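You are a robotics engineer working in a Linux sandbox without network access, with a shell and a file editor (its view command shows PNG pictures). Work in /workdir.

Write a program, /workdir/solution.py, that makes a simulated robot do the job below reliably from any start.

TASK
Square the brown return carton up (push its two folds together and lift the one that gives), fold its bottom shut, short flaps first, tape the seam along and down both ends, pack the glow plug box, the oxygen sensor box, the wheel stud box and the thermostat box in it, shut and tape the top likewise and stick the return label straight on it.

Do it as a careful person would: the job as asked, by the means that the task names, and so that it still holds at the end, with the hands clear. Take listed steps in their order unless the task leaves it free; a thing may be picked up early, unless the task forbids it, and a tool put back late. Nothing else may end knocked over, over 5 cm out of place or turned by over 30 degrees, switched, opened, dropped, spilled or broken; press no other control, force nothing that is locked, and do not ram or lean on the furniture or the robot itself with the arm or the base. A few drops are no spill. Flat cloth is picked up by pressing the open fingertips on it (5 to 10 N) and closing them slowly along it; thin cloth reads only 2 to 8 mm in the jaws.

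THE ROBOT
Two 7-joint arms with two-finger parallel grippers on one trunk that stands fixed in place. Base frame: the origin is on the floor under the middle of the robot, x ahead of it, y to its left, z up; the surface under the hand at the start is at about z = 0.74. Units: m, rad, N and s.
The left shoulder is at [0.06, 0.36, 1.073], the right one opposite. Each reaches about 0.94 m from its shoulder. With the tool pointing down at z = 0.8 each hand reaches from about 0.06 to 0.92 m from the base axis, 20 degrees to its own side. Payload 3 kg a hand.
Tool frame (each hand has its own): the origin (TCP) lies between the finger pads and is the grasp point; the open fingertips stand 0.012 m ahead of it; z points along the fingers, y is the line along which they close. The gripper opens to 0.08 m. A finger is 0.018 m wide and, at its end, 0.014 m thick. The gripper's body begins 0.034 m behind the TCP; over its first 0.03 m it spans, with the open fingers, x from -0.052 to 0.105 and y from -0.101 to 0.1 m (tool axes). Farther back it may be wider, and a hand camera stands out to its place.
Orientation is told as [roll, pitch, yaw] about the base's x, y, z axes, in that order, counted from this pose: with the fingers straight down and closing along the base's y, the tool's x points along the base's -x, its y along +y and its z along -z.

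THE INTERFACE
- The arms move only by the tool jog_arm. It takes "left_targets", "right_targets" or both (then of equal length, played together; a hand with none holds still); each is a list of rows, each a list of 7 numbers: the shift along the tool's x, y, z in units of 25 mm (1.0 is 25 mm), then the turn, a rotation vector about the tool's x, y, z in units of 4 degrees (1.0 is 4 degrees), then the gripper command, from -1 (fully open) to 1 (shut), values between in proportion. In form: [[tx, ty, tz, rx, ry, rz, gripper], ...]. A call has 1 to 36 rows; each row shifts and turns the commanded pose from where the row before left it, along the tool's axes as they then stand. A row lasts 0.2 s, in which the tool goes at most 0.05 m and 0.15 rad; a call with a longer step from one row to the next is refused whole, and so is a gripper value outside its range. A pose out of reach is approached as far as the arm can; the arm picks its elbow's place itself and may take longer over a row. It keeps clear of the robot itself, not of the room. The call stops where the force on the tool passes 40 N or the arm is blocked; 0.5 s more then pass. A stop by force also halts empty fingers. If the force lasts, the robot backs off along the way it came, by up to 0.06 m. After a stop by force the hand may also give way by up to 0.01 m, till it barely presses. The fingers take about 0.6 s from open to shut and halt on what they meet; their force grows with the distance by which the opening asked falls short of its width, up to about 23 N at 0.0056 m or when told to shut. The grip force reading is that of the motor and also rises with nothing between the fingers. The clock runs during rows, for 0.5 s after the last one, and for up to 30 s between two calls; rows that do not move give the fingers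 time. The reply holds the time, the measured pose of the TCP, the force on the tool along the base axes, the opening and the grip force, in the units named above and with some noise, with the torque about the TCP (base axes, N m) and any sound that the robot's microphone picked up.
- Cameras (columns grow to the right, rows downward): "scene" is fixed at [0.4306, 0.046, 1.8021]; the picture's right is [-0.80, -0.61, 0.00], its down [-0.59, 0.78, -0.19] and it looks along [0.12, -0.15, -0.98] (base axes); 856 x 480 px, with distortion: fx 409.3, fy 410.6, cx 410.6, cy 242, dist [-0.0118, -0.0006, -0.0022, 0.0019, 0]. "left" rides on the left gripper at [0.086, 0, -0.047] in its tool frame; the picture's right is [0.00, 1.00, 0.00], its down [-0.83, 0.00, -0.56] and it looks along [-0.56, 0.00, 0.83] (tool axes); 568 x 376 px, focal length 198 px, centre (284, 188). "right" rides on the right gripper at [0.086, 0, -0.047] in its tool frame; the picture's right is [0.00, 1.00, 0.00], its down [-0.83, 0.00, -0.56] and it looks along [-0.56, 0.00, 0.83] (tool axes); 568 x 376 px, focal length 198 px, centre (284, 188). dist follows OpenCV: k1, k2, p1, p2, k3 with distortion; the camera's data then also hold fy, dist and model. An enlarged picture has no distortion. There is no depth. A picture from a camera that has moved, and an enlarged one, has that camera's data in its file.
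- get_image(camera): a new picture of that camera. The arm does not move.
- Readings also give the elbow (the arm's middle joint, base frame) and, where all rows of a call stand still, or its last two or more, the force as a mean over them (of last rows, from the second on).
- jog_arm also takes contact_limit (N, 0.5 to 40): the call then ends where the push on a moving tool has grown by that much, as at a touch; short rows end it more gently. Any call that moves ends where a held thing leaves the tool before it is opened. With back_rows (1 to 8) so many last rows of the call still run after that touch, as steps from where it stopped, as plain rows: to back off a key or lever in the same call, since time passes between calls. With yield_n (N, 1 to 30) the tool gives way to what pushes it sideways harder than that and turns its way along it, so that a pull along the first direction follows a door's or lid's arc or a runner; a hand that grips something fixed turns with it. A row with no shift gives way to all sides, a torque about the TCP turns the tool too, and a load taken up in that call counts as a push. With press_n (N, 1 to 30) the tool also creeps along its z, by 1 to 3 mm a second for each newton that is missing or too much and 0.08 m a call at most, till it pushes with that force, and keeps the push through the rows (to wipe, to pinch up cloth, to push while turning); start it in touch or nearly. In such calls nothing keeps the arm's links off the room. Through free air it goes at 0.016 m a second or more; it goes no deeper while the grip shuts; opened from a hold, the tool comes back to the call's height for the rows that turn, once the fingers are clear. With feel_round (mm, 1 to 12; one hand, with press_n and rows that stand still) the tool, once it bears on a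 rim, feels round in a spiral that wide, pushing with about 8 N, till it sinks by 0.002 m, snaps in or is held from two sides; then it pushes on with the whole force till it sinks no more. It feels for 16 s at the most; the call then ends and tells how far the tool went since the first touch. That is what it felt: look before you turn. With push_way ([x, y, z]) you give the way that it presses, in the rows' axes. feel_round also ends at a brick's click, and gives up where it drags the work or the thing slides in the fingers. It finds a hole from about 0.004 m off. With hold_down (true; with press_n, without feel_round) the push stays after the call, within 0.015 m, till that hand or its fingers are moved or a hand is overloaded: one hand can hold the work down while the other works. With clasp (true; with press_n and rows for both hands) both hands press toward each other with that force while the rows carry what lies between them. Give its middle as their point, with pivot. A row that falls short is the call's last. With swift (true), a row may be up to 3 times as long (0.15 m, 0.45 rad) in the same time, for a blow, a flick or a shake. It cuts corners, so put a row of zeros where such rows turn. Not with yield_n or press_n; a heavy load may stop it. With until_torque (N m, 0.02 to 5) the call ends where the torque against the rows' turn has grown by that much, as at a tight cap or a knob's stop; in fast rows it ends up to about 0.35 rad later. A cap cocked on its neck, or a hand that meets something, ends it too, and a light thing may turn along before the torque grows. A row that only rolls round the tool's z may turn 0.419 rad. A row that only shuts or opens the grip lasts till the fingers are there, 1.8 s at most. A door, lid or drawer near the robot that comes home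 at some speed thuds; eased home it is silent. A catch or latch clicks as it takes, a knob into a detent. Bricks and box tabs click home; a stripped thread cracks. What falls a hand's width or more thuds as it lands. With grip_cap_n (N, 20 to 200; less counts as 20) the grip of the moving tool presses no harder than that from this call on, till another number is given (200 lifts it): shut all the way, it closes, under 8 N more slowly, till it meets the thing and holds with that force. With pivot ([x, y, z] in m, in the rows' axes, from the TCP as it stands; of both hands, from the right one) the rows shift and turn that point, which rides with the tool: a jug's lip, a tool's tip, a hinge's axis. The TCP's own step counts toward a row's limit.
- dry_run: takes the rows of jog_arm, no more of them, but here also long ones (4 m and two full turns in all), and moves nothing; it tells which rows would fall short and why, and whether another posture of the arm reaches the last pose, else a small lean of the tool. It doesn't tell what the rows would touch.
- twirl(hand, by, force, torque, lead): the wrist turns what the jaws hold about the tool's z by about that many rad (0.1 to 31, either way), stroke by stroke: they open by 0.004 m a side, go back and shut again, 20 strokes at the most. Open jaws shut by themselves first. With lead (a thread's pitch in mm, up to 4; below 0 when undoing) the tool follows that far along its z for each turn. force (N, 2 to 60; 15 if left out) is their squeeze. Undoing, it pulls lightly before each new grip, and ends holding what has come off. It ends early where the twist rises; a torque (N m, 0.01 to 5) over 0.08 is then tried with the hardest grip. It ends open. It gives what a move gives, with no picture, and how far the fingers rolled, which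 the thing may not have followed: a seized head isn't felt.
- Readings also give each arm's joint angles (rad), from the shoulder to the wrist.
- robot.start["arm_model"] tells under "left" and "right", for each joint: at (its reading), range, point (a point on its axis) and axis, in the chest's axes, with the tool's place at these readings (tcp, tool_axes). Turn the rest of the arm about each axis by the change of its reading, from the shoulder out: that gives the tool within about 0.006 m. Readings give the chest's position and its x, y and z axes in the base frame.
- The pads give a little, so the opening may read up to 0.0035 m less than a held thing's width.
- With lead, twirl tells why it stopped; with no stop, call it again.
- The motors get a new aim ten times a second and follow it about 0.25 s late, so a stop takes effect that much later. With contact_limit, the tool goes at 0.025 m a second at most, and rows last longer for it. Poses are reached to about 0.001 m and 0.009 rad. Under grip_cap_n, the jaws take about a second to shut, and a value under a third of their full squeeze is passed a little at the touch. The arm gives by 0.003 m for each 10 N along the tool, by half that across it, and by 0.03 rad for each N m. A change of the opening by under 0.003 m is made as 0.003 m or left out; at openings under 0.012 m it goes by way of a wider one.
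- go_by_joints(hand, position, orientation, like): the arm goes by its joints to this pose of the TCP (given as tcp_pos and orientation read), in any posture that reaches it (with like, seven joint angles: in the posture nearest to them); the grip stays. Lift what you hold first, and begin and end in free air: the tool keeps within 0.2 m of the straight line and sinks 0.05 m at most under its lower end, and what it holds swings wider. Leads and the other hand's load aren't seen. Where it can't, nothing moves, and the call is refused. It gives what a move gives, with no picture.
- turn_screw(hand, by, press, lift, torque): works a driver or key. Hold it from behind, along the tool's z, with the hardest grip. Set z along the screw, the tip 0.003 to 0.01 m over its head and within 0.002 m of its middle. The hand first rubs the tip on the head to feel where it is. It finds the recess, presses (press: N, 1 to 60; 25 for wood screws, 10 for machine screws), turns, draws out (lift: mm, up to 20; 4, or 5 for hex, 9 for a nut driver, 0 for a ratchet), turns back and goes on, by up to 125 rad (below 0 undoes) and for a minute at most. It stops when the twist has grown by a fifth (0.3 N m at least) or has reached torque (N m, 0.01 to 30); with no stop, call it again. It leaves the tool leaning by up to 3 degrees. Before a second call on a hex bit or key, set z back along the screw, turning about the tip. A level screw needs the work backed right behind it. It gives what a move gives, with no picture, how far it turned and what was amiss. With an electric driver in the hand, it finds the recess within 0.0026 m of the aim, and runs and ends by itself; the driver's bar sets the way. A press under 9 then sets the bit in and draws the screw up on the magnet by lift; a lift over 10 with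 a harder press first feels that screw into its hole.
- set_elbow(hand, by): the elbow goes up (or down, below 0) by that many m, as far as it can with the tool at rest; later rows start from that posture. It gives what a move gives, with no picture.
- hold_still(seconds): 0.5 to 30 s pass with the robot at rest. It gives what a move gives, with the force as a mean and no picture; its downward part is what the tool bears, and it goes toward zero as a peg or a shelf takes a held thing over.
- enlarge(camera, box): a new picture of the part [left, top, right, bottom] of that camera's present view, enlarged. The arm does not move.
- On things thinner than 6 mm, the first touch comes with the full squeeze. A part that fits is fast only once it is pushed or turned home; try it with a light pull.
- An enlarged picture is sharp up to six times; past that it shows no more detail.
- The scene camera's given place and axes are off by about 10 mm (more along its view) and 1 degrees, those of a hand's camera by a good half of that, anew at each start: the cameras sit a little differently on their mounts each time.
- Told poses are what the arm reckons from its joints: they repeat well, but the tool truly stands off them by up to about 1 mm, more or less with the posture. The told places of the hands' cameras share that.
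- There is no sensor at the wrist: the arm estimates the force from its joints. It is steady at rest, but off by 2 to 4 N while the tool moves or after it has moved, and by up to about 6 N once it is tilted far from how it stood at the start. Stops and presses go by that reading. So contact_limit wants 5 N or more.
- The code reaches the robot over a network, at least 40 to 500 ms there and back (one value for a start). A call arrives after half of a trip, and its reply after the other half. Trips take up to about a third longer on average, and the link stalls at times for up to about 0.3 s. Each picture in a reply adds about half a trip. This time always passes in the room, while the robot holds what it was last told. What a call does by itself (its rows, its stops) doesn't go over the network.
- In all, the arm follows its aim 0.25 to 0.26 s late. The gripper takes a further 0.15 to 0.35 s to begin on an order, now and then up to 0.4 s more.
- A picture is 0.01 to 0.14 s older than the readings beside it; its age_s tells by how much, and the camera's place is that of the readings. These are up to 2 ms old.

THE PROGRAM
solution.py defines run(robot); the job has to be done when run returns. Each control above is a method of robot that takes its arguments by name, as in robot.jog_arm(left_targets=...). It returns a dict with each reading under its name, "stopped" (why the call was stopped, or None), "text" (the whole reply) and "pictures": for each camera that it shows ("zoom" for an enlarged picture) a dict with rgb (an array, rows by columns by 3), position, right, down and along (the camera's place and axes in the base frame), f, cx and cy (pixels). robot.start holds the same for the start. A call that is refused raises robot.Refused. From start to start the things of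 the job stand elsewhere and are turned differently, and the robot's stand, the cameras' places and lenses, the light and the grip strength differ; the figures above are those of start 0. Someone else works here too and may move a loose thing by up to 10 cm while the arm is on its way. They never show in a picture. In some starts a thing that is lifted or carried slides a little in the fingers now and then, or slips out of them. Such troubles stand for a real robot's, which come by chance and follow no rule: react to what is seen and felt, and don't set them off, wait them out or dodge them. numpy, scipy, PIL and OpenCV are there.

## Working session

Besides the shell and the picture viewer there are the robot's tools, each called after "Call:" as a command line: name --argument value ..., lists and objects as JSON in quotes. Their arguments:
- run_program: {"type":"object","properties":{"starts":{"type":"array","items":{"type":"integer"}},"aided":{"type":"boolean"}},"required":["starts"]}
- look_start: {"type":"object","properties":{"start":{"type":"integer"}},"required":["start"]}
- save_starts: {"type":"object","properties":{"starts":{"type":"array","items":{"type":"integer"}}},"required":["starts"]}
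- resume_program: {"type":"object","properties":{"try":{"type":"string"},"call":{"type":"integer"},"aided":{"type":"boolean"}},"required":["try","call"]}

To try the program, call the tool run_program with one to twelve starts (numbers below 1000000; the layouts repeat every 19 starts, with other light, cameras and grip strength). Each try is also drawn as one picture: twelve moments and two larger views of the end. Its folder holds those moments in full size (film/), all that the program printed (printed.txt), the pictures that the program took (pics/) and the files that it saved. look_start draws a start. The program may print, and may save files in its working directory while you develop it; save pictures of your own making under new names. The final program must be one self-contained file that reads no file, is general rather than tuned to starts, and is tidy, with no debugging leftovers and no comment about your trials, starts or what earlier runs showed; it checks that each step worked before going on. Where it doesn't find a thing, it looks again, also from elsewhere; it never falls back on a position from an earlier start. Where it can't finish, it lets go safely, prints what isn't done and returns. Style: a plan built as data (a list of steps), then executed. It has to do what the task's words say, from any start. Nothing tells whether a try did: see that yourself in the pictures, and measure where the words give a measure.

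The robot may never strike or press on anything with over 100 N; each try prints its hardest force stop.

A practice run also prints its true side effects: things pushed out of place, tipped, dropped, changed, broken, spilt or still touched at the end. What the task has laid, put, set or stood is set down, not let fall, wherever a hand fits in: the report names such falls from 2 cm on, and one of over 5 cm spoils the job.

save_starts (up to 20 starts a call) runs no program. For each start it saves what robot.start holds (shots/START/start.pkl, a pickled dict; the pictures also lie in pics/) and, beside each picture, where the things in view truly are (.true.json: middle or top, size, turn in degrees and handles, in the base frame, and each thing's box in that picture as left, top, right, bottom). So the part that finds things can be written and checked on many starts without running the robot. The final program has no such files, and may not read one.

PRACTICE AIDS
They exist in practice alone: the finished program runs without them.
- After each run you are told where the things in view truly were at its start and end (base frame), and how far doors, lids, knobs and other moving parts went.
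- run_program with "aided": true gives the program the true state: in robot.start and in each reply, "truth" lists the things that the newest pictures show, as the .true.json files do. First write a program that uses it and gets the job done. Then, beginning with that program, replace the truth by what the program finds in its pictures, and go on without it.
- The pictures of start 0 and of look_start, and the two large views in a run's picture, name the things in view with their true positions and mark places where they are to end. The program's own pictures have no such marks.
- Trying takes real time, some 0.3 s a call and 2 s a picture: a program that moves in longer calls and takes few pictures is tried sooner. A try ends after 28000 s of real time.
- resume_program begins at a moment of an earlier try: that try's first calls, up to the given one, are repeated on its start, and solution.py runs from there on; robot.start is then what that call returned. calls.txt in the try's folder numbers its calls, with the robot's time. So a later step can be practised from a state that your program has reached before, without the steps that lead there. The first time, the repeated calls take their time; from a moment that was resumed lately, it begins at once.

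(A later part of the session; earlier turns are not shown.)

```bash
cd /workdir && ls src && cat src/a_core.py
```

```text
B
a_core.py
b_1poses.py
b_2room.py
c_steps.py
t1.py
t2.py
t3.py
z_dev.py
import cv2
import numpy as np
from scipy.optimize import least_squares, minimize
from scipy.spatial.transform import Rotation

# ---------------------------------------------------------------- geometry

D = np.pi / 180
TABLE = 0.74
EX, EY, UP = np.eye(3)
DOWN = np.diag([-1.0, 1.0, -1.0])
SIDE = {'left': 1, 'right': -1}
TIP = 0.012
OPEN = 0.08


class Trouble(Exception):
    """A step could not be done."""


def turn(vector):
    return Rotation.from_rotvec(vector).as_matrix()


def rotvec(matrix):
    return Rotation.from_matrix(matrix).as_rotvec()


def axes(z, y):
    """The tool axes with the fingers along z, closing as nearly along y as they can."""
    z = np.array(z, float) / np.linalg.norm(z)
    y = y - z * (y @ z)
    y = y / np.linalg.norm(y)
    return np.column_stack([np.cross(y, z), y, z])


def upright(yaw=0.0, pitch=0.0):
    """A hand that points down, turned by yaw; a positive pitch raises its camera. In degrees."""
    return turn(UP * yaw * D) @ turn(EY * pitch * D) @ DOWN


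def wrap(angle, period=360.0):
    return (angle + period / 2) % period - period / 2


class Pose:
    """A place and axes of the TCP, with the opening that is wanted there (None keeps it)."""

    def __init__(self, p, R, gap=None):
        self.p, self.R, self.gap = np.array(p, float), R, gap

    def moved(self, by):
        return Pose(self.p + by, self.R, self.gap)

    def raised(self, by):
        return self.moved(UP * by)

    def at_height(self, z):
        return self.raised(TABLE + z - self.p[2])

    def opened(self, gap):
        return Pose(self.p, self.R, gap)


class Frame:
    """A spot on the table with a heading in degrees; z counts from the table top."""

    def __init__(self, xy, yaw):
        self.o, self.yaw, self.R = np.array([xy[0], xy[1], TABLE]), yaw, turn(UP * yaw * D)

    def at(self, x, y, z=0.0):
        return self.o + self.R @ [x, y, z]

    def local(self, points):
        return (points - self.o) @ self.R

    def shifted(self, x, y, yaw=0.0):
        return Frame(self.at(x, y), self.yaw + yaw)

    def toward(self, other, share):
        return Frame(self.o + (other.o - self.o) * share, self.yaw + wrap(other.yaw - self.yaw) * share)

    def pose(self, p, R, gap=None):
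        return Pose(self.at(*p), self.R @ R, gap)

    def tips(self, p, R, gap=None):
        """The pose that has the middle of the fingertips at p."""
        return self.pose(np.array(p) - R[:, 2] * TIP, R, gap)


# ---------------------------------------------------------------- the arms

SHOULDER = {hand: np.array([0.06, 0.36 * side, 1.073]) for hand, side in SIDE.items()}
PARK = {hand: Pose([0.36, 0.56 * side, 1.12], upright(), OPEN) for hand, side in SIDE.items()}


def bearing(hand, p):
    """The direction of p from the shoulder, in degrees."""
    d = p - SHOULDER[hand]
    return np.arctan2(d[1], d[0]) / D


def lean_and_yaw(hand, pose):
    """A pose's lean off straight down, and its yaw within the turn that the wrist has."""
    lean = np.cross(-UP, pose.R[:, 2])
    lean *= np.arccos(np.clip(-pose.R[2, 2], -1, 1)) / (np.linalg.norm(lean) + 1e-12)
    flat = turn(-lean) @ pose.R @ DOWN
    middle = bearing(hand, pose.p) - 45 * SIDE[hand]
    return lean, middle + wrap(np.arctan2(flat[1, 0], flat[0, 0]) / D - middle)


def wrist_room(hand, pose):
    """About how many degrees the last joint is from its stops at this pose."""
    return 164 - abs(lean_and_yaw(hand, pose)[1] - bearing(hand, pose.p) + 45 * SIDE[hand])


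def reach_room(hand, pose):
    """About how far the pose is inside the arm's reach."""
    d = pose.p - pose.R[:, 2] * 0.207 - SHOULDER[hand]
    along = d @ pose.R[:, 2]
    return 0.719 - np.hypot(along, np.sqrt(max(0.0, d @ d - along ** 2)) - 0.088)


class Arms:
    """Moves the hands through poses and keeps track of what they were last told."""

    def __init__(self, robot):
        self.robot = robot
        self.now = robot.hold_still(seconds=0.5)
        self.aim = {hand: self.pose(hand).opened(0.0 if self.now[hand + '_gripper_force'] > 5 else self.gap(hand)) for hand in SIDE}
        self.heard = ''

    def pose(self, hand):
        return Pose(self.now[hand + '_tcp_pos'], Rotation.from_euler('xyz', self.now[hand + '_orientation']).as_matrix() @ DOWN)

    def force(self, hand):
        return np.array(self.now[hand + '_wrist_force'])

    def gap(self, hand):
        return self.now[hand + '_finger_gap']

    def wait(self, seconds):
        self.now = self.robot.hold_still(seconds=seconds)

    def resync(self):
        self.aim = {hand: self.pose(hand).opened(self.aim[hand].gap) for hand in SIDE}

    def rows(self, ways, step, swing):
        """The rows that take the hands through their ways together, and the aims at the end."""
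        rows, aims = {hand: [] for hand in ways}, {hand: self.aim[hand] for hand in ways}
        for goals in zip(*ways.values()):
            legs = {hand: (goal.p - aims[hand].p, rotvec(aims[hand].R.T @ goal.R)) for hand, goal in zip(ways, goals)}
            count = max(1, *(int(np.ceil(max(np.linalg.norm(d) / step, np.linalg.norm(r) / swing))) for d, r in legs.values()))
            for hand, goal in zip(ways, goals):
                (d, r), start = legs[hand], aims[hand]
                gap = start.gap if goal.gap is None else goal.gap
                for k in range(count):
                    shift = (start.R @ turn(r * k / count)).T @ d / count
                    rows[hand].append([*map(float, shift / 0.025), *map(float, r / count / (4 * D)), float(np.clip(1 - gap / 0.04, -1, 1))])
                aims[hand] = goal.opened(gap)
        return rows, aims

    def reaches(self, **ways):
        rows, _ = self.rows(ways, 1.0, 2.0)
        try:
            return 'every row is in reach' in self.robot.dry_run(**{hand + '_targets': r for hand, r in rows.items()})['text']
        except self.robot.Refused:
            return False

    def move(self, left=None, right=None, step=0.035, swing=0.12, must=True, **options):
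        """Goes through the poses; tells whether it got there, or with must raises where it did not."""
        ways = {hand: way if isinstance(way, list) else [way] for hand, way in (('left', left), ('right', right)) if way}
        rows, aims = self.rows(ways, step, swing)
        self.heard = ''
        for first in range(0, len(next(iter(rows.values()))), 36):
            self.now = self.robot.jog_arm(**{hand + '_targets': r[first:first + 36] for hand, r in rows.items()}, **options)
            lines = self.now['text'].split('\n')
            self.heard += ' '.join(line[6:] for line in lines if line.startswith('heard:'))
            why = self.now['stopped'] or next((line for line in lines if 'out of reach' in line), None)
            if why:
                for hand, r in rows.items():
                    self.aim[hand] = self.aim[hand].opened((1 - r[min(first + 35, len(r) - 1)][6]) * 0.04)
                self.resync()
                if must:
                    raise Trouble('a move was cut short: ' + why)
                return False
        self.aim.update(aims)
        return True

    def arc(self, hand, goal, height):
        """Poses that lead up, over at the height and down to the goal, turning the way the wrist can."""
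        start = self.aim[hand]
        top = max(TABLE + height, min(start.p[2], goal.p[2]))
        ends = [pose.raised(max(0.0, top - pose.p[2])) for pose in (start, goal)]
        (lean0, yaw0), (lean1, yaw1) = (lean_and_yaw(hand, pose) for pose in ends)
        way = [ends[0].opened(None)]
        for k in np.linspace(0, 1, 5)[1:]:
            R = turn(lean0 + (lean1 - lean0) * k) @ upright(yaw0 + (yaw1 - yaw0) * k)
            way.append(Pose(ends[0].p + (ends[1].p - ends[0].p) * k, R, goal.gap))
        return way + [goal]

    def swing_to(self, hand, goal, like=None):
        """Goes by the joints, into the given posture or else into one with the elbow up."""
        if like is None:
            side, heading = -SIDE[hand], bearing(hand, goal.p)
            like = [side * heading * D, 0.3, 0.0, 2.0, 0.0, 0.85, side * (heading - lean_and_yaw(hand, goal)[1]) * D]
        angles = Rotation.from_matrix(goal.R @ DOWN).as_euler('xyz')
        where = dict(hand=hand, position=goal.p.tolist(), orientation=angles.tolist())
        try:
            self.now = self.robot.go_by_joints(**where, like=list(map(float, like)))
        except self.robot.Refused:
            self.now = self.robot.go_by_joints(**where)
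        if self.now['stopped']:
            self.resync()
            raise Trouble('a swing was cut short: ' + self.now['stopped'])
        self.aim[hand] = goal.opened(self.aim[hand].gap)

    def travel(self, height, left=None, right=None, step=0.045):
        """Takes one hand or both to their goals, crossing at no less than the height."""
        ways = {hand: self.arc(hand, goal, height) for hand, goal in (('left', left), ('right', right)) if goal}
        if self.reaches(**ways):
            return self.move(**ways, step=step, swing=0.14)
        for hand, way in ways.items():
            if self.reaches(**{hand: way}):
                self.move(**{hand: way}, step=step, swing=0.14)
            else:
                self.move(**{hand: way[0].raised(0.05)}, step=step, must=False)
                self.swing_to(hand, way[-2].raised(0.05))
                self.move(**{hand: way[-2:]}, step=step)
```

```bash
cd /workdir && cat src/b_1poses.py src/b_2room.py
```

```text
# ---------------------------------------------------------------- the things and the hand poses for them

LENGTH, WIDTH, FLAP = 0.124, 0.089, 0.086
MIDDLE_TO_FLAP_END, MIDDLE_TO_SHUT = 0.136, 0.0505
RIM = {'bottom': 0.1865, 'top': 0.103}
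FLOOR = 0.008
SHIFT = 0.10
BOXES = {'glow plug box': (0.100, 0.042, 0.028), 'oxygen sensor box': (0.090, 0.050, 0.045),
         'wheel stud box': (0.050, 0.060, 0.040), 'thermostat box': (0.056, 0.056, 0.050)}
ROLLER, HANDLE, ROLLER_RADIUS = np.array([0.1415, -0.0505, 0.0]), np.array([-0.050, -0.017, -0.002]), 0.012
GUN_GRASP = upright(0, -20)
TAPING_POSTURE = [-1.83, 1.15, 1.49, 2.23, -1.85, -0.02, -2.02]


def sin(degrees):
    return np.sin(degrees * D)


def cos(degrees):
    return np.cos(degrees * D)


def edge_pose(blank, hand, y, z, lean):
    """Shut fingers across the blank's length, their inner edge at (y, z), leaning outward."""
    R = upright(-90 * SIDE[hand], -lean)
    return blank.tips(np.array([0, y, z]) + R[:, 0] * 0.009, R, 0.0)


def squaring_poses(blank, angle, squeeze=0.0, below=0.008):
    """Both hands at the folds when the end walls have risen by the angle."""
    shift = -SHIFT * np.clip((angle - 20) / 60, 0, 1)
    lean = 8
    z = 0.018 * sin(lean) + 0.0015
    block = np.array([0.040 * cos(lean) - 0.058 * sin(lean), z + 0.058 * cos(lean) + 0.040 * sin(lean)])
    give = max(0, block[0] + 0.004 / sin(angle) - (block[1] - 0.004) / np.tan(angle * D)) if angle > 30 else 0
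    left = edge_pose(blank, 'left', 0.121 + give - squeeze + shift, z, lean)
    right = edge_pose(blank, 'right', -0.122 - 0.17 * cos(angle) - 0.002 * sin(angle) + squeeze + shift,
                      0.004 + 0.17 * sin(angle) - below, np.interp(angle, [70, 95], [0, 10]))
    return left, right


def hook_pose(blank, angle, press):
    """The right hand on the risen fold: fingertips on the end wall, the gripper's body on the top wall."""
    lean = min(angle - 105, 20)
    rise = min(0.058 * cos(lean) - 0.022 * sin(lean), 0.058 * cos(lean) - 0.043 * sin(lean))
    z = 0.008 + 0.17 * sin(angle) - rise - press
    return edge_pose(blank, 'right', -0.12 - 0.004 / sin(angle) - (z - 0.004) / np.tan(angle * D) - SHIFT, z, -lean)


def clasp_pose(hand, off):
    """Fingertips on an end wall of the standing carton, or off it by so much, from the carton's middle."""
    side, lean = SIDE[hand], 86
    R = turn(EY * -35 * D) @ axes([0, -side * sin(lean), -cos(lean)], side * EX)
    return Pose([-0.055, side * (LENGTH + off), 0.015] - R[:, 2] * TIP, R, 0.03)


def pinch_pose(hand, gap, back=0.0):
    """Fingers on the near short flap of the lying carton, or back from it by so much, from the carton's middle."""
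    pitch, z = {'left': (-70, 0.015), 'right': (-55, 0.055)}[hand]
    return Pose([-0.125 - back, SIDE[hand] * (LENGTH - 0.002), z], upright(0, pitch), gap)


def rolled_pose(carton, middle, roll, pose):
    """Where a pose on the carton gets to when the carton's middle is at that height and it has rolled away from the robot."""
    R = turn(EY * roll * D)
    return carton.pose(UP * middle + R @ pose.p, R @ pose.R, pose.gap)


def flap_pose(carton, hand, kind, rim, angle, radius, lean, gap=OPEN, face=1, along=0.0, pitch=0.0):
    """The hand's inner finger on a flap at this angle (0 upright, 90 shut), on its outer face or (face -1) its inner."""
    side = SIDE[hand]
    out = side * EY if kind == 'short' else -side * EX
    hinge = out * (LENGTH - 0.002) + UP * (rim - 0.0035) if kind == 'short' else out * (WIDTH - 0.002) + UP * rim + EY * along
    up, normal = UP * cos(angle) - out * sin(angle), face * (out * cos(angle) + UP * sin(angle))
    across = out * cos(lean) - UP * sin(lean)
    R = axes(-UP * cos(lean) - out * sin(lean), across * (side if kind == 'short' else -1)) @ turn(EY * pitch * D)
    finger = hinge + up * radius + normal * (0.002 + 0.007 * abs(normal @ across) + 0.009 * abs(normal @ R[:, 0]))
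    return carton.tips(finger + across * (gap / 2 + 0.007), R, gap)


def long_flap_pose(carton, hand, rim, angle):
    return flap_pose(carton, hand, 'long', rim, angle, np.interp(angle, [0, 75], [0.058, 0.045]),
                     np.interp(angle, [-30, 50], [5, 30]), np.interp(angle, [-30, 0], [0.0, OPEN]),
                     along=-0.009 * SIDE[hand], pitch=-18)


def splay_pose(carton, hand, angle):
    return flap_pose(carton, hand, 'long', RIM['top'], angle, 0.062, np.interp(angle, [-50, 0], [0, 10]),
                     np.interp(angle, [-60, -20], [0.036, OPEN]), face=-1)


def seam_pose(carton, z, y=0.06, lean=25):
    """The open left hand with one fingertip on each long flap, leaning to the left."""
    return carton.tips([0, y, z + 0.009 * sin(lean)], upright(-90, -lean), OPEN)


def gun_pose(carton, y, z, tilt):
    """The right hand when the gun's roller is at (y, z) over the seam and its handle tilts to the left."""
    head, side = -(cos(tilt) * UP + sin(tilt) * EY), sin(tilt) * UP - cos(tilt) * EY
    G = np.column_stack([head, side, np.cross(head, side)])
    return carton.pose(np.array([0, y, z]) + G @ (HANDLE - ROLLER), G @ GUN_GRASP, 0.0)


def label_pose(label, x, z, gap, tilt=40):
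    """Fingers that close in the upright plane of the label's length, their tips at (x, z)."""
    return label.tips([x, 0, z], axes([cos(tilt), 0, -sin(tilt)], UP), gap)


# ---------------------------------------------------------------- room for the hands

def lattice(xs, ys, zs):
    return np.stack(np.meshgrid(xs, ys, zs), -1).reshape(-1, 3)


PALM = np.vstack([lattice([-0.022, 0.022], np.linspace(-0.101, 0.101, 11), [-0.034, -0.06, -0.09]),
                  lattice([-0.056, -0.04], [-0.03, 0, 0.03], [-0.046, -0.085]),
                  lattice([0.045, 0.072, 0.09, 0.111], [-0.022, 0, 0.022], [-0.049, -0.086]),
                  lattice([-0.045, 0, 0.045], [-0.045, 0, 0.045], [-0.12, -0.16, -0.2])])


def hand_points(pose):
    """Points on the outside of a hand."""
    half = pose.gap / 2
    fingers = [lattice([-0.009, 0.009], [-half - thick, half + thick], [z]) for z, thick in ((TIP, 0.014), (-0.008, 0.018), (-0.025, 0.026))]
    return np.vstack([PALM] + fingers) @ pose.R.T + pose.p


class Block:
    """Something box-shaped that stands on the table."""

    def __init__(self, frame, size):
        self.frame, self.size = frame, np.array(size, float)

    def distance(self, points):
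        """How far the nearest of the points is from it; below 0 when one is inside."""
        out = np.abs(self.frame.local(points)) - self.size * [0.5, 0.5, 1]
        return (np.linalg.norm(np.maximum(out, 0), axis=1) + np.minimum(out.max(axis=1), 0)).min()

    def outline(self):
        """Points round its foot."""
        grid = lattice(np.linspace(-0.5, 0.5, 9), np.linspace(-0.5, 0.5, 9), [0])
        return (grid[np.abs(grid).max(axis=1) > 0.49] * self.size) @ self.frame.R.T + self.frame.o

    def gap_to(self, other):
        return min(self.distance(other.outline()), other.distance(self.outline()))


def clearance(poses, blocks):
    """The least room that the hand has at any of the poses."""
    points = np.vstack([hand_points(pose) for pose in poses])
    return min((block.distance(points) for block in blocks), default=1.0)
```

```bash
cd /workdir && cat src/c_steps.py src/z_dev.py src/t2.py; cat src/B dev/L dev/M dev/P
```

```text
# ---------------------------------------------------------------- the steps

def park(job, *hands):
    job.arms.travel(0.36, **{hand: PARK[hand] for hand in hands or SIDE})


def both(make, values):
    return {hand: [make(hand, v) for v in values] for hand in SIDE}


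def lifted(job, by, *hands):
    job.arms.move(**{hand: job.arms.aim[hand].raised(by) for hand in hands or SIDE})


def slide_blank(job, blank, goal):
    arms = job.arms
    def on(hand, frame, z):
        return edge_pose(frame, hand, 0.01 if hand == 'left' else -0.19, z + 0.0025, 8)
    arms.travel(0.18, **{hand: on(hand, blank, 0.03) for hand in SIDE})
    arms.move(**{hand: on(hand, blank, 0.004) for hand in SIDE}, step=0.008)
    say(job, 'press')
    arms.move(**both(lambda hand, k: on(hand, blank.toward(goal, k), 0.004), (0.25, 0.5, 0.75, 1)), step=0.012, swing=0.04)
    say(job, 'slid')
    lifted(job, 0.06)


def square_up(job, blank):
    arms = job.arms
    left, right = squaring_poses(blank, 2, -0.008)
    arms.travel(0.08, left=left.raised(0.03), right=right.raised(0.03))
    arms.move(left, right.at_height(0.014), step=0.01)
    for stages, step in ((((2, 0.015), (3, 0.015), (4, 0.015), (6, 0.012), (8, 0.009), (12, 0.006), (16, 0.004), (22, 0.003), (30, 0.002)), 0.004),
                         (((40, 0.001), (50, 0), (60, 0), (70, 0), (80, 0), (88, 0, 0.01), (95, 0, 0.012)), 0.01)):
        arms.move(*map(list, zip(*(squaring_poses(blank, *stage) for stage in stages))), step=step)
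        say(job, 'raised'); snap(job)
    for press in (-0.03, -0.008, -0.004, -0.001, 0.002, 0.005):
        arms.move(right=hook_pose(blank, 95, press), step=0.004)
        say(job, f'hook{press}')
        if arms.force('right')[2] > 8:
            break
    away = arms.aim['left'].moved(blank.R @ [0, 0.05, 0.05])
    arms.move(left=[away, away.moved(blank.R @ [0, 0.17, 0.15])], step=0.025)
    arms.move(right=[hook_pose(blank, angle, press) for angle in (105, 115, 125, 132)], step=0.012)
    say(job, 'over'); snap(job)
    arms.wait(6)
    arms.move(right=[hook_pose(blank, angle, press - 0.003) for angle in (125, 115, 105, 95)] + [hook_pose(blank, 85, -0.012)], step=0.015)
    arms.move(right=arms.aim['right'].moved(blank.R @ [0, -0.06, 0.03]))
    job.carton = blank.shifted(0, -SHIFT - 0.01)


def quarter_roll(job, grips, below, ahead, goal):
    """Rolls the held carton a quarter turn away from the robot and sets it down at the goal."""
    def at(hand, angle, lift):
        return rolled_pose(job.carton.toward(goal, angle / 90), below * cos(angle) + ahead * sin(angle) + lift, angle, grips[hand])
    job.arms.move(**both(lambda hand, angle: at(hand, angle, 0.004), range(0, 91, 15)), step=0.012, swing=0.07)
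    say(job, 'rolled'); snap(job)
    job.arms.move(**both(lambda hand, lift: at(hand, 90, lift), (-0.001,)), step=0.003)
    say(job, 'down')
    job.carton = goal


def stand_up(job, ahead):
    """Takes the lying carton by its near short flaps and stands it on the station with that end up."""
    arms = job.arms
    def at(hand, gap, back):
        return rolled_pose(job.carton, WIDTH, 0, pinch_pose(hand, gap, back))
    arms.travel(0.27, **{hand: Pose(at(hand, 0.05, 0.05).at_height(0.25).p, job.carton.R @ upright(0, -35), 0.05) for hand in SIDE})
    arms.move(**both(lambda hand, back: at(hand, 0.05, back), (0.035,)))
    arms.move(**both(lambda hand, back: at(hand, 0.05, back), (0.0,)), step=0.012)
    arms.move(**both(lambda hand, gap: at(hand, gap, 0.0), (0.0,)))
    say(job, 'pinch'); snap(job)
    quarter_roll(job, {hand: pinch_pose(hand, 0.0) for hand in SIDE}, WIDTH, ahead, job.station)
    for back in (0.0, 0.06):
        arms.move(**{hand: rolled_pose(job.carton, ahead, 90, pinch_pose(hand, 0.04, back)) for hand in SIDE}, step=0.02)
    snap(job)


def lay_down(job):
    """Clasps the end walls of the standing carton and lays it down with its open end toward the robot."""
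    arms = job.arms
    def at(hand, off, lift=0.0):
        return rolled_pose(job.carton, MIDDLE_TO_FLAP_END + lift, 0, clasp_pose(hand, off))
    arms.travel(0.26, **{hand: at(hand, 0.04, 0.06) for hand in SIDE})
    arms.move(**both(at, (0.02,)))
    for off in (0.002, -0.005):
        arms.move(**both(at, (off,)), step=0.005)
        say(job, 'clasp'); snap(job)
    quarter_roll(job, {hand: clasp_pose(hand, -0.005) for hand in SIDE}, MIDDLE_TO_FLAP_END, WIDTH, job.station.shifted(0.03, 0))
    arms.move(**both(lambda hand, off: rolled_pose(job.carton, WIDTH, 90, clasp_pose(hand, off)), (0.003, 0.012)), step=0.005)
    arms.move(**{hand: rolled_pose(job.carton, WIDTH + 0.06, 90, clasp_pose(hand, 0.05)) for hand in SIDE})
    snap(job)


def fold_short_flaps(job, end, depth, seconds):
    arms, rim = job.arms, RIM[end]
    def at(hand, angle):
        return flap_pose(job.carton, hand, 'short', rim, angle, np.interp(angle, [0, 90, 130], [0.055, 0.042, 0.036]), 28)
    arms.travel(rim + 0.14, **{hand: at(hand, -25).raised(0.06) for hand in SIDE})
    arms.move(**both(at, (-25,)), step=0.025)
    arms.move(**both(at, (-10, 5, 20, 40, 60, 75, 90, 102, (102 + depth) / 2, depth)), step=0.01)
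    say(job, 'short'); snap(job)
    arms.wait(seconds)
    arms.move(**both(at, (depth - 15, 95, 75, 55)), step=0.01)
    arms.move(**{hand: at(hand, 55).moved(job.carton.R @ [0, 0.03 * side, 0.09]) for hand, side in SIDE.items()})
    snap(job)


def fold_long_flaps(job, end):
    arms, rim = job.arms, RIM[end]
    def at(hand, angle):
        return long_flap_pose(job.carton, hand, rim, angle)
    arms.travel(rim + 0.15, **{hand: at(hand, -25).raised(0.06) for hand in SIDE})
    arms.move(**both(at, (-25,)), step=0.025)
    arms.move(**both(at, (-10, 5, 20, 40, 60, 75, 90)), step=0.01)
    say(job, 'long'); snap(job)
    arms.wait(8)
    arms.move(**both(at, (70, 45, 35)), step=0.012)
    arms.move(**{hand: at(hand, 35).moved(job.carton.R @ [0, 0.04 * side, 0.07]) for hand, side in SIDE.items()})
    snap(job)


def take_gun(job, gun):
    arms = job.arms
    grasp = gun.pose(HANDLE + UP * 0.029, GUN_GRASP, 0.056)
    arms.travel(0.22, right=grasp.raised(0.05))
    arms.move(right=grasp, step=0.012)
    arms.move(right=grasp.opened(0.0))
    arms.move(right=grasp.opened(0.0).raised(0.03), step=0.008)
    say(job, 'gun', ['right'])
    arms.move(right=grasp.opened(0.0).raised(0.25), step=0.025)
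    job.gun_grasp = grasp


def tape(job, end):
    arms, carton, rim = job.arms, job.carton, RIM[end]
    top, wall = rim + ROLLER_RADIUS, LENGTH + ROLLER_RADIUS
    def roll(*way, step=0.006):
        arms.move(right=[gun_pose(carton, *w) for w in way], step=step, swing=0.07)
        say(job, f'{np.round(way[-1], 3).tolist()} rips={arms.heard.count("rip")}', ['right'])
    arms.travel(rim + 0.13, left=seam_pose(carton, rim + 0.08))
    arms.move(left=seam_pose(carton, rim - 0.007), step=0.008)
    say(job, 'hold', ['left']); snap(job)
    arms.swing_to('right', gun_pose(carton, -0.20, 0.24, -30), TAPING_POSTURE)
    snap(job, show=('gun',)); mark(job)
    roll((-wall - 0.03, rim + 0.02, -50), (-wall - 0.012, rim - 0.042, -50), step=0.02)
    roll((-wall + 0.006, rim - 0.042, -50), step=0.004)
    roll((-wall + 0.006, rim - 0.006, -50))
    roll((-wall - 0.003, rim + 0.002, -50), (-wall + 0.004, top + 0.004, -25), (-0.117, top + 0.004, 10))
    roll((-0.117, top - 0.005, 10), (-0.01, top - 0.005, 10))
    arms.move(left=seam_pose(carton, rim + 0.04), step=0.012)
    arms.travel(0.0, left=PARK['left'].moved([0.15, -0.1, 0.05]))
    snap(job)
    roll((0.117, top - 0.005, 10))
    roll((0.120, top + 0.004, 10), (wall - 0.002, top + 0.002, 40), (wall + 0.005, rim + 0.002, 70))
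    mark(job)
    tape_end(job, end)
def tape_end(job, end):
    arms, carton, rim = job.arms, job.carton, RIM[end]
    top, wall = rim + ROLLER_RADIUS, LENGTH + ROLLER_RADIUS
    def roll(*way, step=0.006):
        arms.move(right=[gun_pose(carton, *w) for w in way], step=step, swing=0.07)
        say(job, f'{np.round(way[-1], 3).tolist()} rips={arms.heard.count("rip")}', ['right'])
    over = [seam_pose(carton, rim + z, y, 0) for y, z in ((0.50, 0.24), (0.16, 0.22), (0.02, 0.15), (0.02, 0.02))]
    arms.move(left=over)
    arms.move(left=seam_pose(carton, rim - 0.007, 0.02, 0), step=0.006)
    say(job, 'pin', ['left']); snap(job, 'pin', carton.at(0, 0.1, rim), 0.6)
    roll((wall + 0.003, rim - 0.008, 70), (wall - 0.006, rim - 0.010, 70), step=0.004)
    roll((wall - 0.006, rim - 0.045, 70))
    mark(job)
    roll((wall + 0.02, rim - 0.045, 70), (wall + 0.12, rim - 0.02, 70), step=0.012)
    snap(job, end + '_cut', carton.at(0, 0.1, rim), 0.5)
    arms.move(left=over[::-1])
    park(job, 'left')
    roll((wall + 0.06, rim + 0.05, 55), (0.08, 0.25, 10), step=0.03)


def put_gun_back(job):
    arms, grasp = job.arms, job.gun_grasp
    arms.travel(0.38, right=grasp.opened(0.0).raised(0.2), step=0.03)
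    say(job, 'gun over', ['right'])
    arms.move(right=grasp.opened(0.0).raised(0.02), step=0.025)
    arms.move(right=grasp.opened(0.0), step=0.004)
    say(job, 'gun down', ['right'])
    arms.move(right=grasp)
    arms.move(right=grasp.raised(0.12))
    snap(job, show=('gun',))


def splay(job):
    arms = job.arms
    def at(hand, angle):
        return splay_pose(job.carton, hand, angle)
    arms.travel(0.25, **{hand: at(hand, 15).raised(0.06) for hand in SIDE})
    arms.move(**both(at, (15,)), step=0.02)
    arms.move(**both(at, (0, -15, -30, -45, -60, -72)), step=0.01)
    say(job, 'splay'); snap(job)
    arms.wait(2)
    arms.move(**both(at, (-55, -35, -20)), step=0.012)
    lifted(job, 0.08)
    snap(job)


class Job:
    def __init__(self, robot):
        self.robot = robot
        self.arms = Arms(robot)
        self.station = self.carton = self.gun_grasp = None


# ---------------------------------------------------------------- DEV
import pickle, traceback
def log(*a):
    with open('log.txt', 'a') as f: print(*a, file=f)
class Spy:
    """Counts calls, logs moves."""
    def __init__(s, robot): s._r = robot; s.n = 0; s.Refused = robot.Refused; s.start = robot.start; s.truth = {}; s.k = 0; s.note(robot.start)
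    def note(s, o):
        for t in o.get('truth') or []: s.truth[t['name'].replace('brown return ', '')] = t
    def __getattr__(s, name):
        def call(**kw):
            try: o = getattr(s._r, name)(**kw)
            except s.Refused as e: log('   REFUSED', name, str(e)[:200]); raise
            s.n += 1; s.note(o); s.last = o
            extra = [l for l in o['text'].split('\n') if l and not l.startswith(('t:', 'left_', 'right_', 'chest', 'stops so', 'left joints allow', 'right joints allow', 'every row'))]
            if extra and name not in ('get_image', 'enlarge'): log(f'#{s.n}   !{name}', ' | '.join(extra)[:260])
            return o
        return call
def say(job, tag, hands=('left', 'right')):
    A = job.arms; s = f'#{job.robot.n} t={A.now["t"]:.0f} {tag}'
    for h in hands:
        e = (A.pose(h).p-A.aim[h].p)*1000
        s += f' | {h[0]} e={np.round(e).astype(int).tolist()} F={np.round(A.force(h)).astype(int).tolist()} g={A.gap(h)*1000:.1f}'
    log(s.replace(', ', ','), '@@', *[np.round(A.now[h+'_joint angles'], 1).tolist() for h in hands])
def snap(job, name=None, at=None, size=0.5, cam='scene', show=('carton',)):
    R = job.robot
    o = R.get_image(camera=cam); p = o['pictures'][cam]; T = o.get('truth') or []
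    if at is not None and name:
        d = at-p['position']; z = d@p['along']; u, v = p['cx']+p['f']*(d@p['right'])/z, p['cy']+p['f']*(d@p['down'])/z; half = p['f']*size/2/z; H, W = p['rgb'].shape[:2]
        p = R.enlarge(camera=cam, box=[int(x) for x in (max(0, u-half*W/H), max(0, v-half), min(W, u+half*W/H), min(H, v+half))])['pictures']['zoom']
    if name: cv2.imwrite(name+'.png', p['rgb'][:, :, ::-1] if cam == 'scene' else p['rgb'][::-1, ::-1, ::-1])
    s = []
    for t in T:
        n = t['name']
        if not any(w in n for w in show) or 'inside' in n: continue
        if 'now' in t:
            if abs(t['now']) > 2.5 and not n.endswith(('back wall', 'right wall')): s.append(''.join(w[0] for w in n.split()[3:])+'=%.0f' % t['now'])
        else:
            c = np.array(t['centre']); c = job.carton.local(c) if getattr(job, 'carton', None) else c
            s.append(f"{n.replace('brown return ', '').split()[0]}={np.round(c*1000).astype(int).tolist()}/{t['yaw']:.0f}/{t['tilt']}")
    log(f'#{R.n}   S', name or '', ' '.join(sorted(s)).replace(', ', ','))
def dev_run(robot, script):
    job = Job(Spy(robot))
    try: script(job)
    except Exception: log(traceback.format_exc()[-700:])
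    log('END', job.robot.n)
def mark(job): log('RESUME', job.robot.n, 't=%.1f' % job.arms.now['t'])
def tframe(job, name, dyaw=0):
    t = job.robot.truth[name]; return Frame(t['centre'], t['yaw']+dyaw)
def tblocks(job, but=None):
    return [Block(tframe(job, n), job.robot.truth[n]['size']) for n in [*BOXES, 'label feeder'] if n != but and n in job.robot.truth]
def run(robot): dev_run(robot, script)
def script(job):
    job.station = job.carton = Frame([0.595, -0.175], 10)
    lay_down(job); mark(job)
    if job.robot.truth['carton']['tilt'] > 45 and job.robot.truth['carton']['centre'][2] > 0.87 and job.robot.truth['carton']['centre'][2] < 0.885: return
    stand_up(job, MIDDLE_TO_SHUT); mark(job)
    splay(job); mark(job)
#!/bin/bash
# build: B [dev script ...]
cd /workdir/src; cat a_core.py b_*.py c_*.py z_dev.py "$@" > ../solution.py; python3 -c "import ast;ast.parse(open('/workdir/solution.py').read())"
#!/bin/bash
# show the newest run's log (short form); L -v for long
d=$(ls -d /workdir/runs/*/ | tail -1)
if [ "$1" = "-v" ]; then cat $d/log.txt; else sed 's/ @@.*//' $d/log.txt; fi
/workdir/dev/R
#!/bin/bash
# montage of the newest run: M cols width names...
rm -f /workdir/view/a.png; d=$(ls -d /workdir/runs/*/ | tail -1); c=$1; w=$2; shift 2; cd $d
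fs=""; for n in "$@"; do fs="$fs $n.png"; done
/workdir/dev/mont.py /workdir/view/a.png $c $w $fs
#!/usr/bin/env python3
# crops of the newest run's program pictures: P cols scale x0 y0 x1 y1 idx... (idx into sorted scene pics, negative from the end)
import cv2,numpy as np,glob,sys
d=sorted(glob.glob('/workdir/runs/*/'))[-1]
fs=sorted(glob.glob(d+'pics/*_scene.png'))
c=int(sys.argv[1]); s=float(sys.argv[2]); x0,y0,x1,y1=map(int,sys.argv[3:7])
ims=[cv2.resize(cv2.imread(fs[int(i)])[y0:y1,x0:x1],None,fx=s,fy=s,interpolation=cv2.INTER_CUBIC) for i in sys.argv[7:]]
while len(ims)%c: ims.append(np.zeros_like(ims[0]))
cv2.imwrite('/workdir/view/a.png',np.vstack([np.hstack(ims[i:i+c]) for i in range(0,len(ims),c)]))
```

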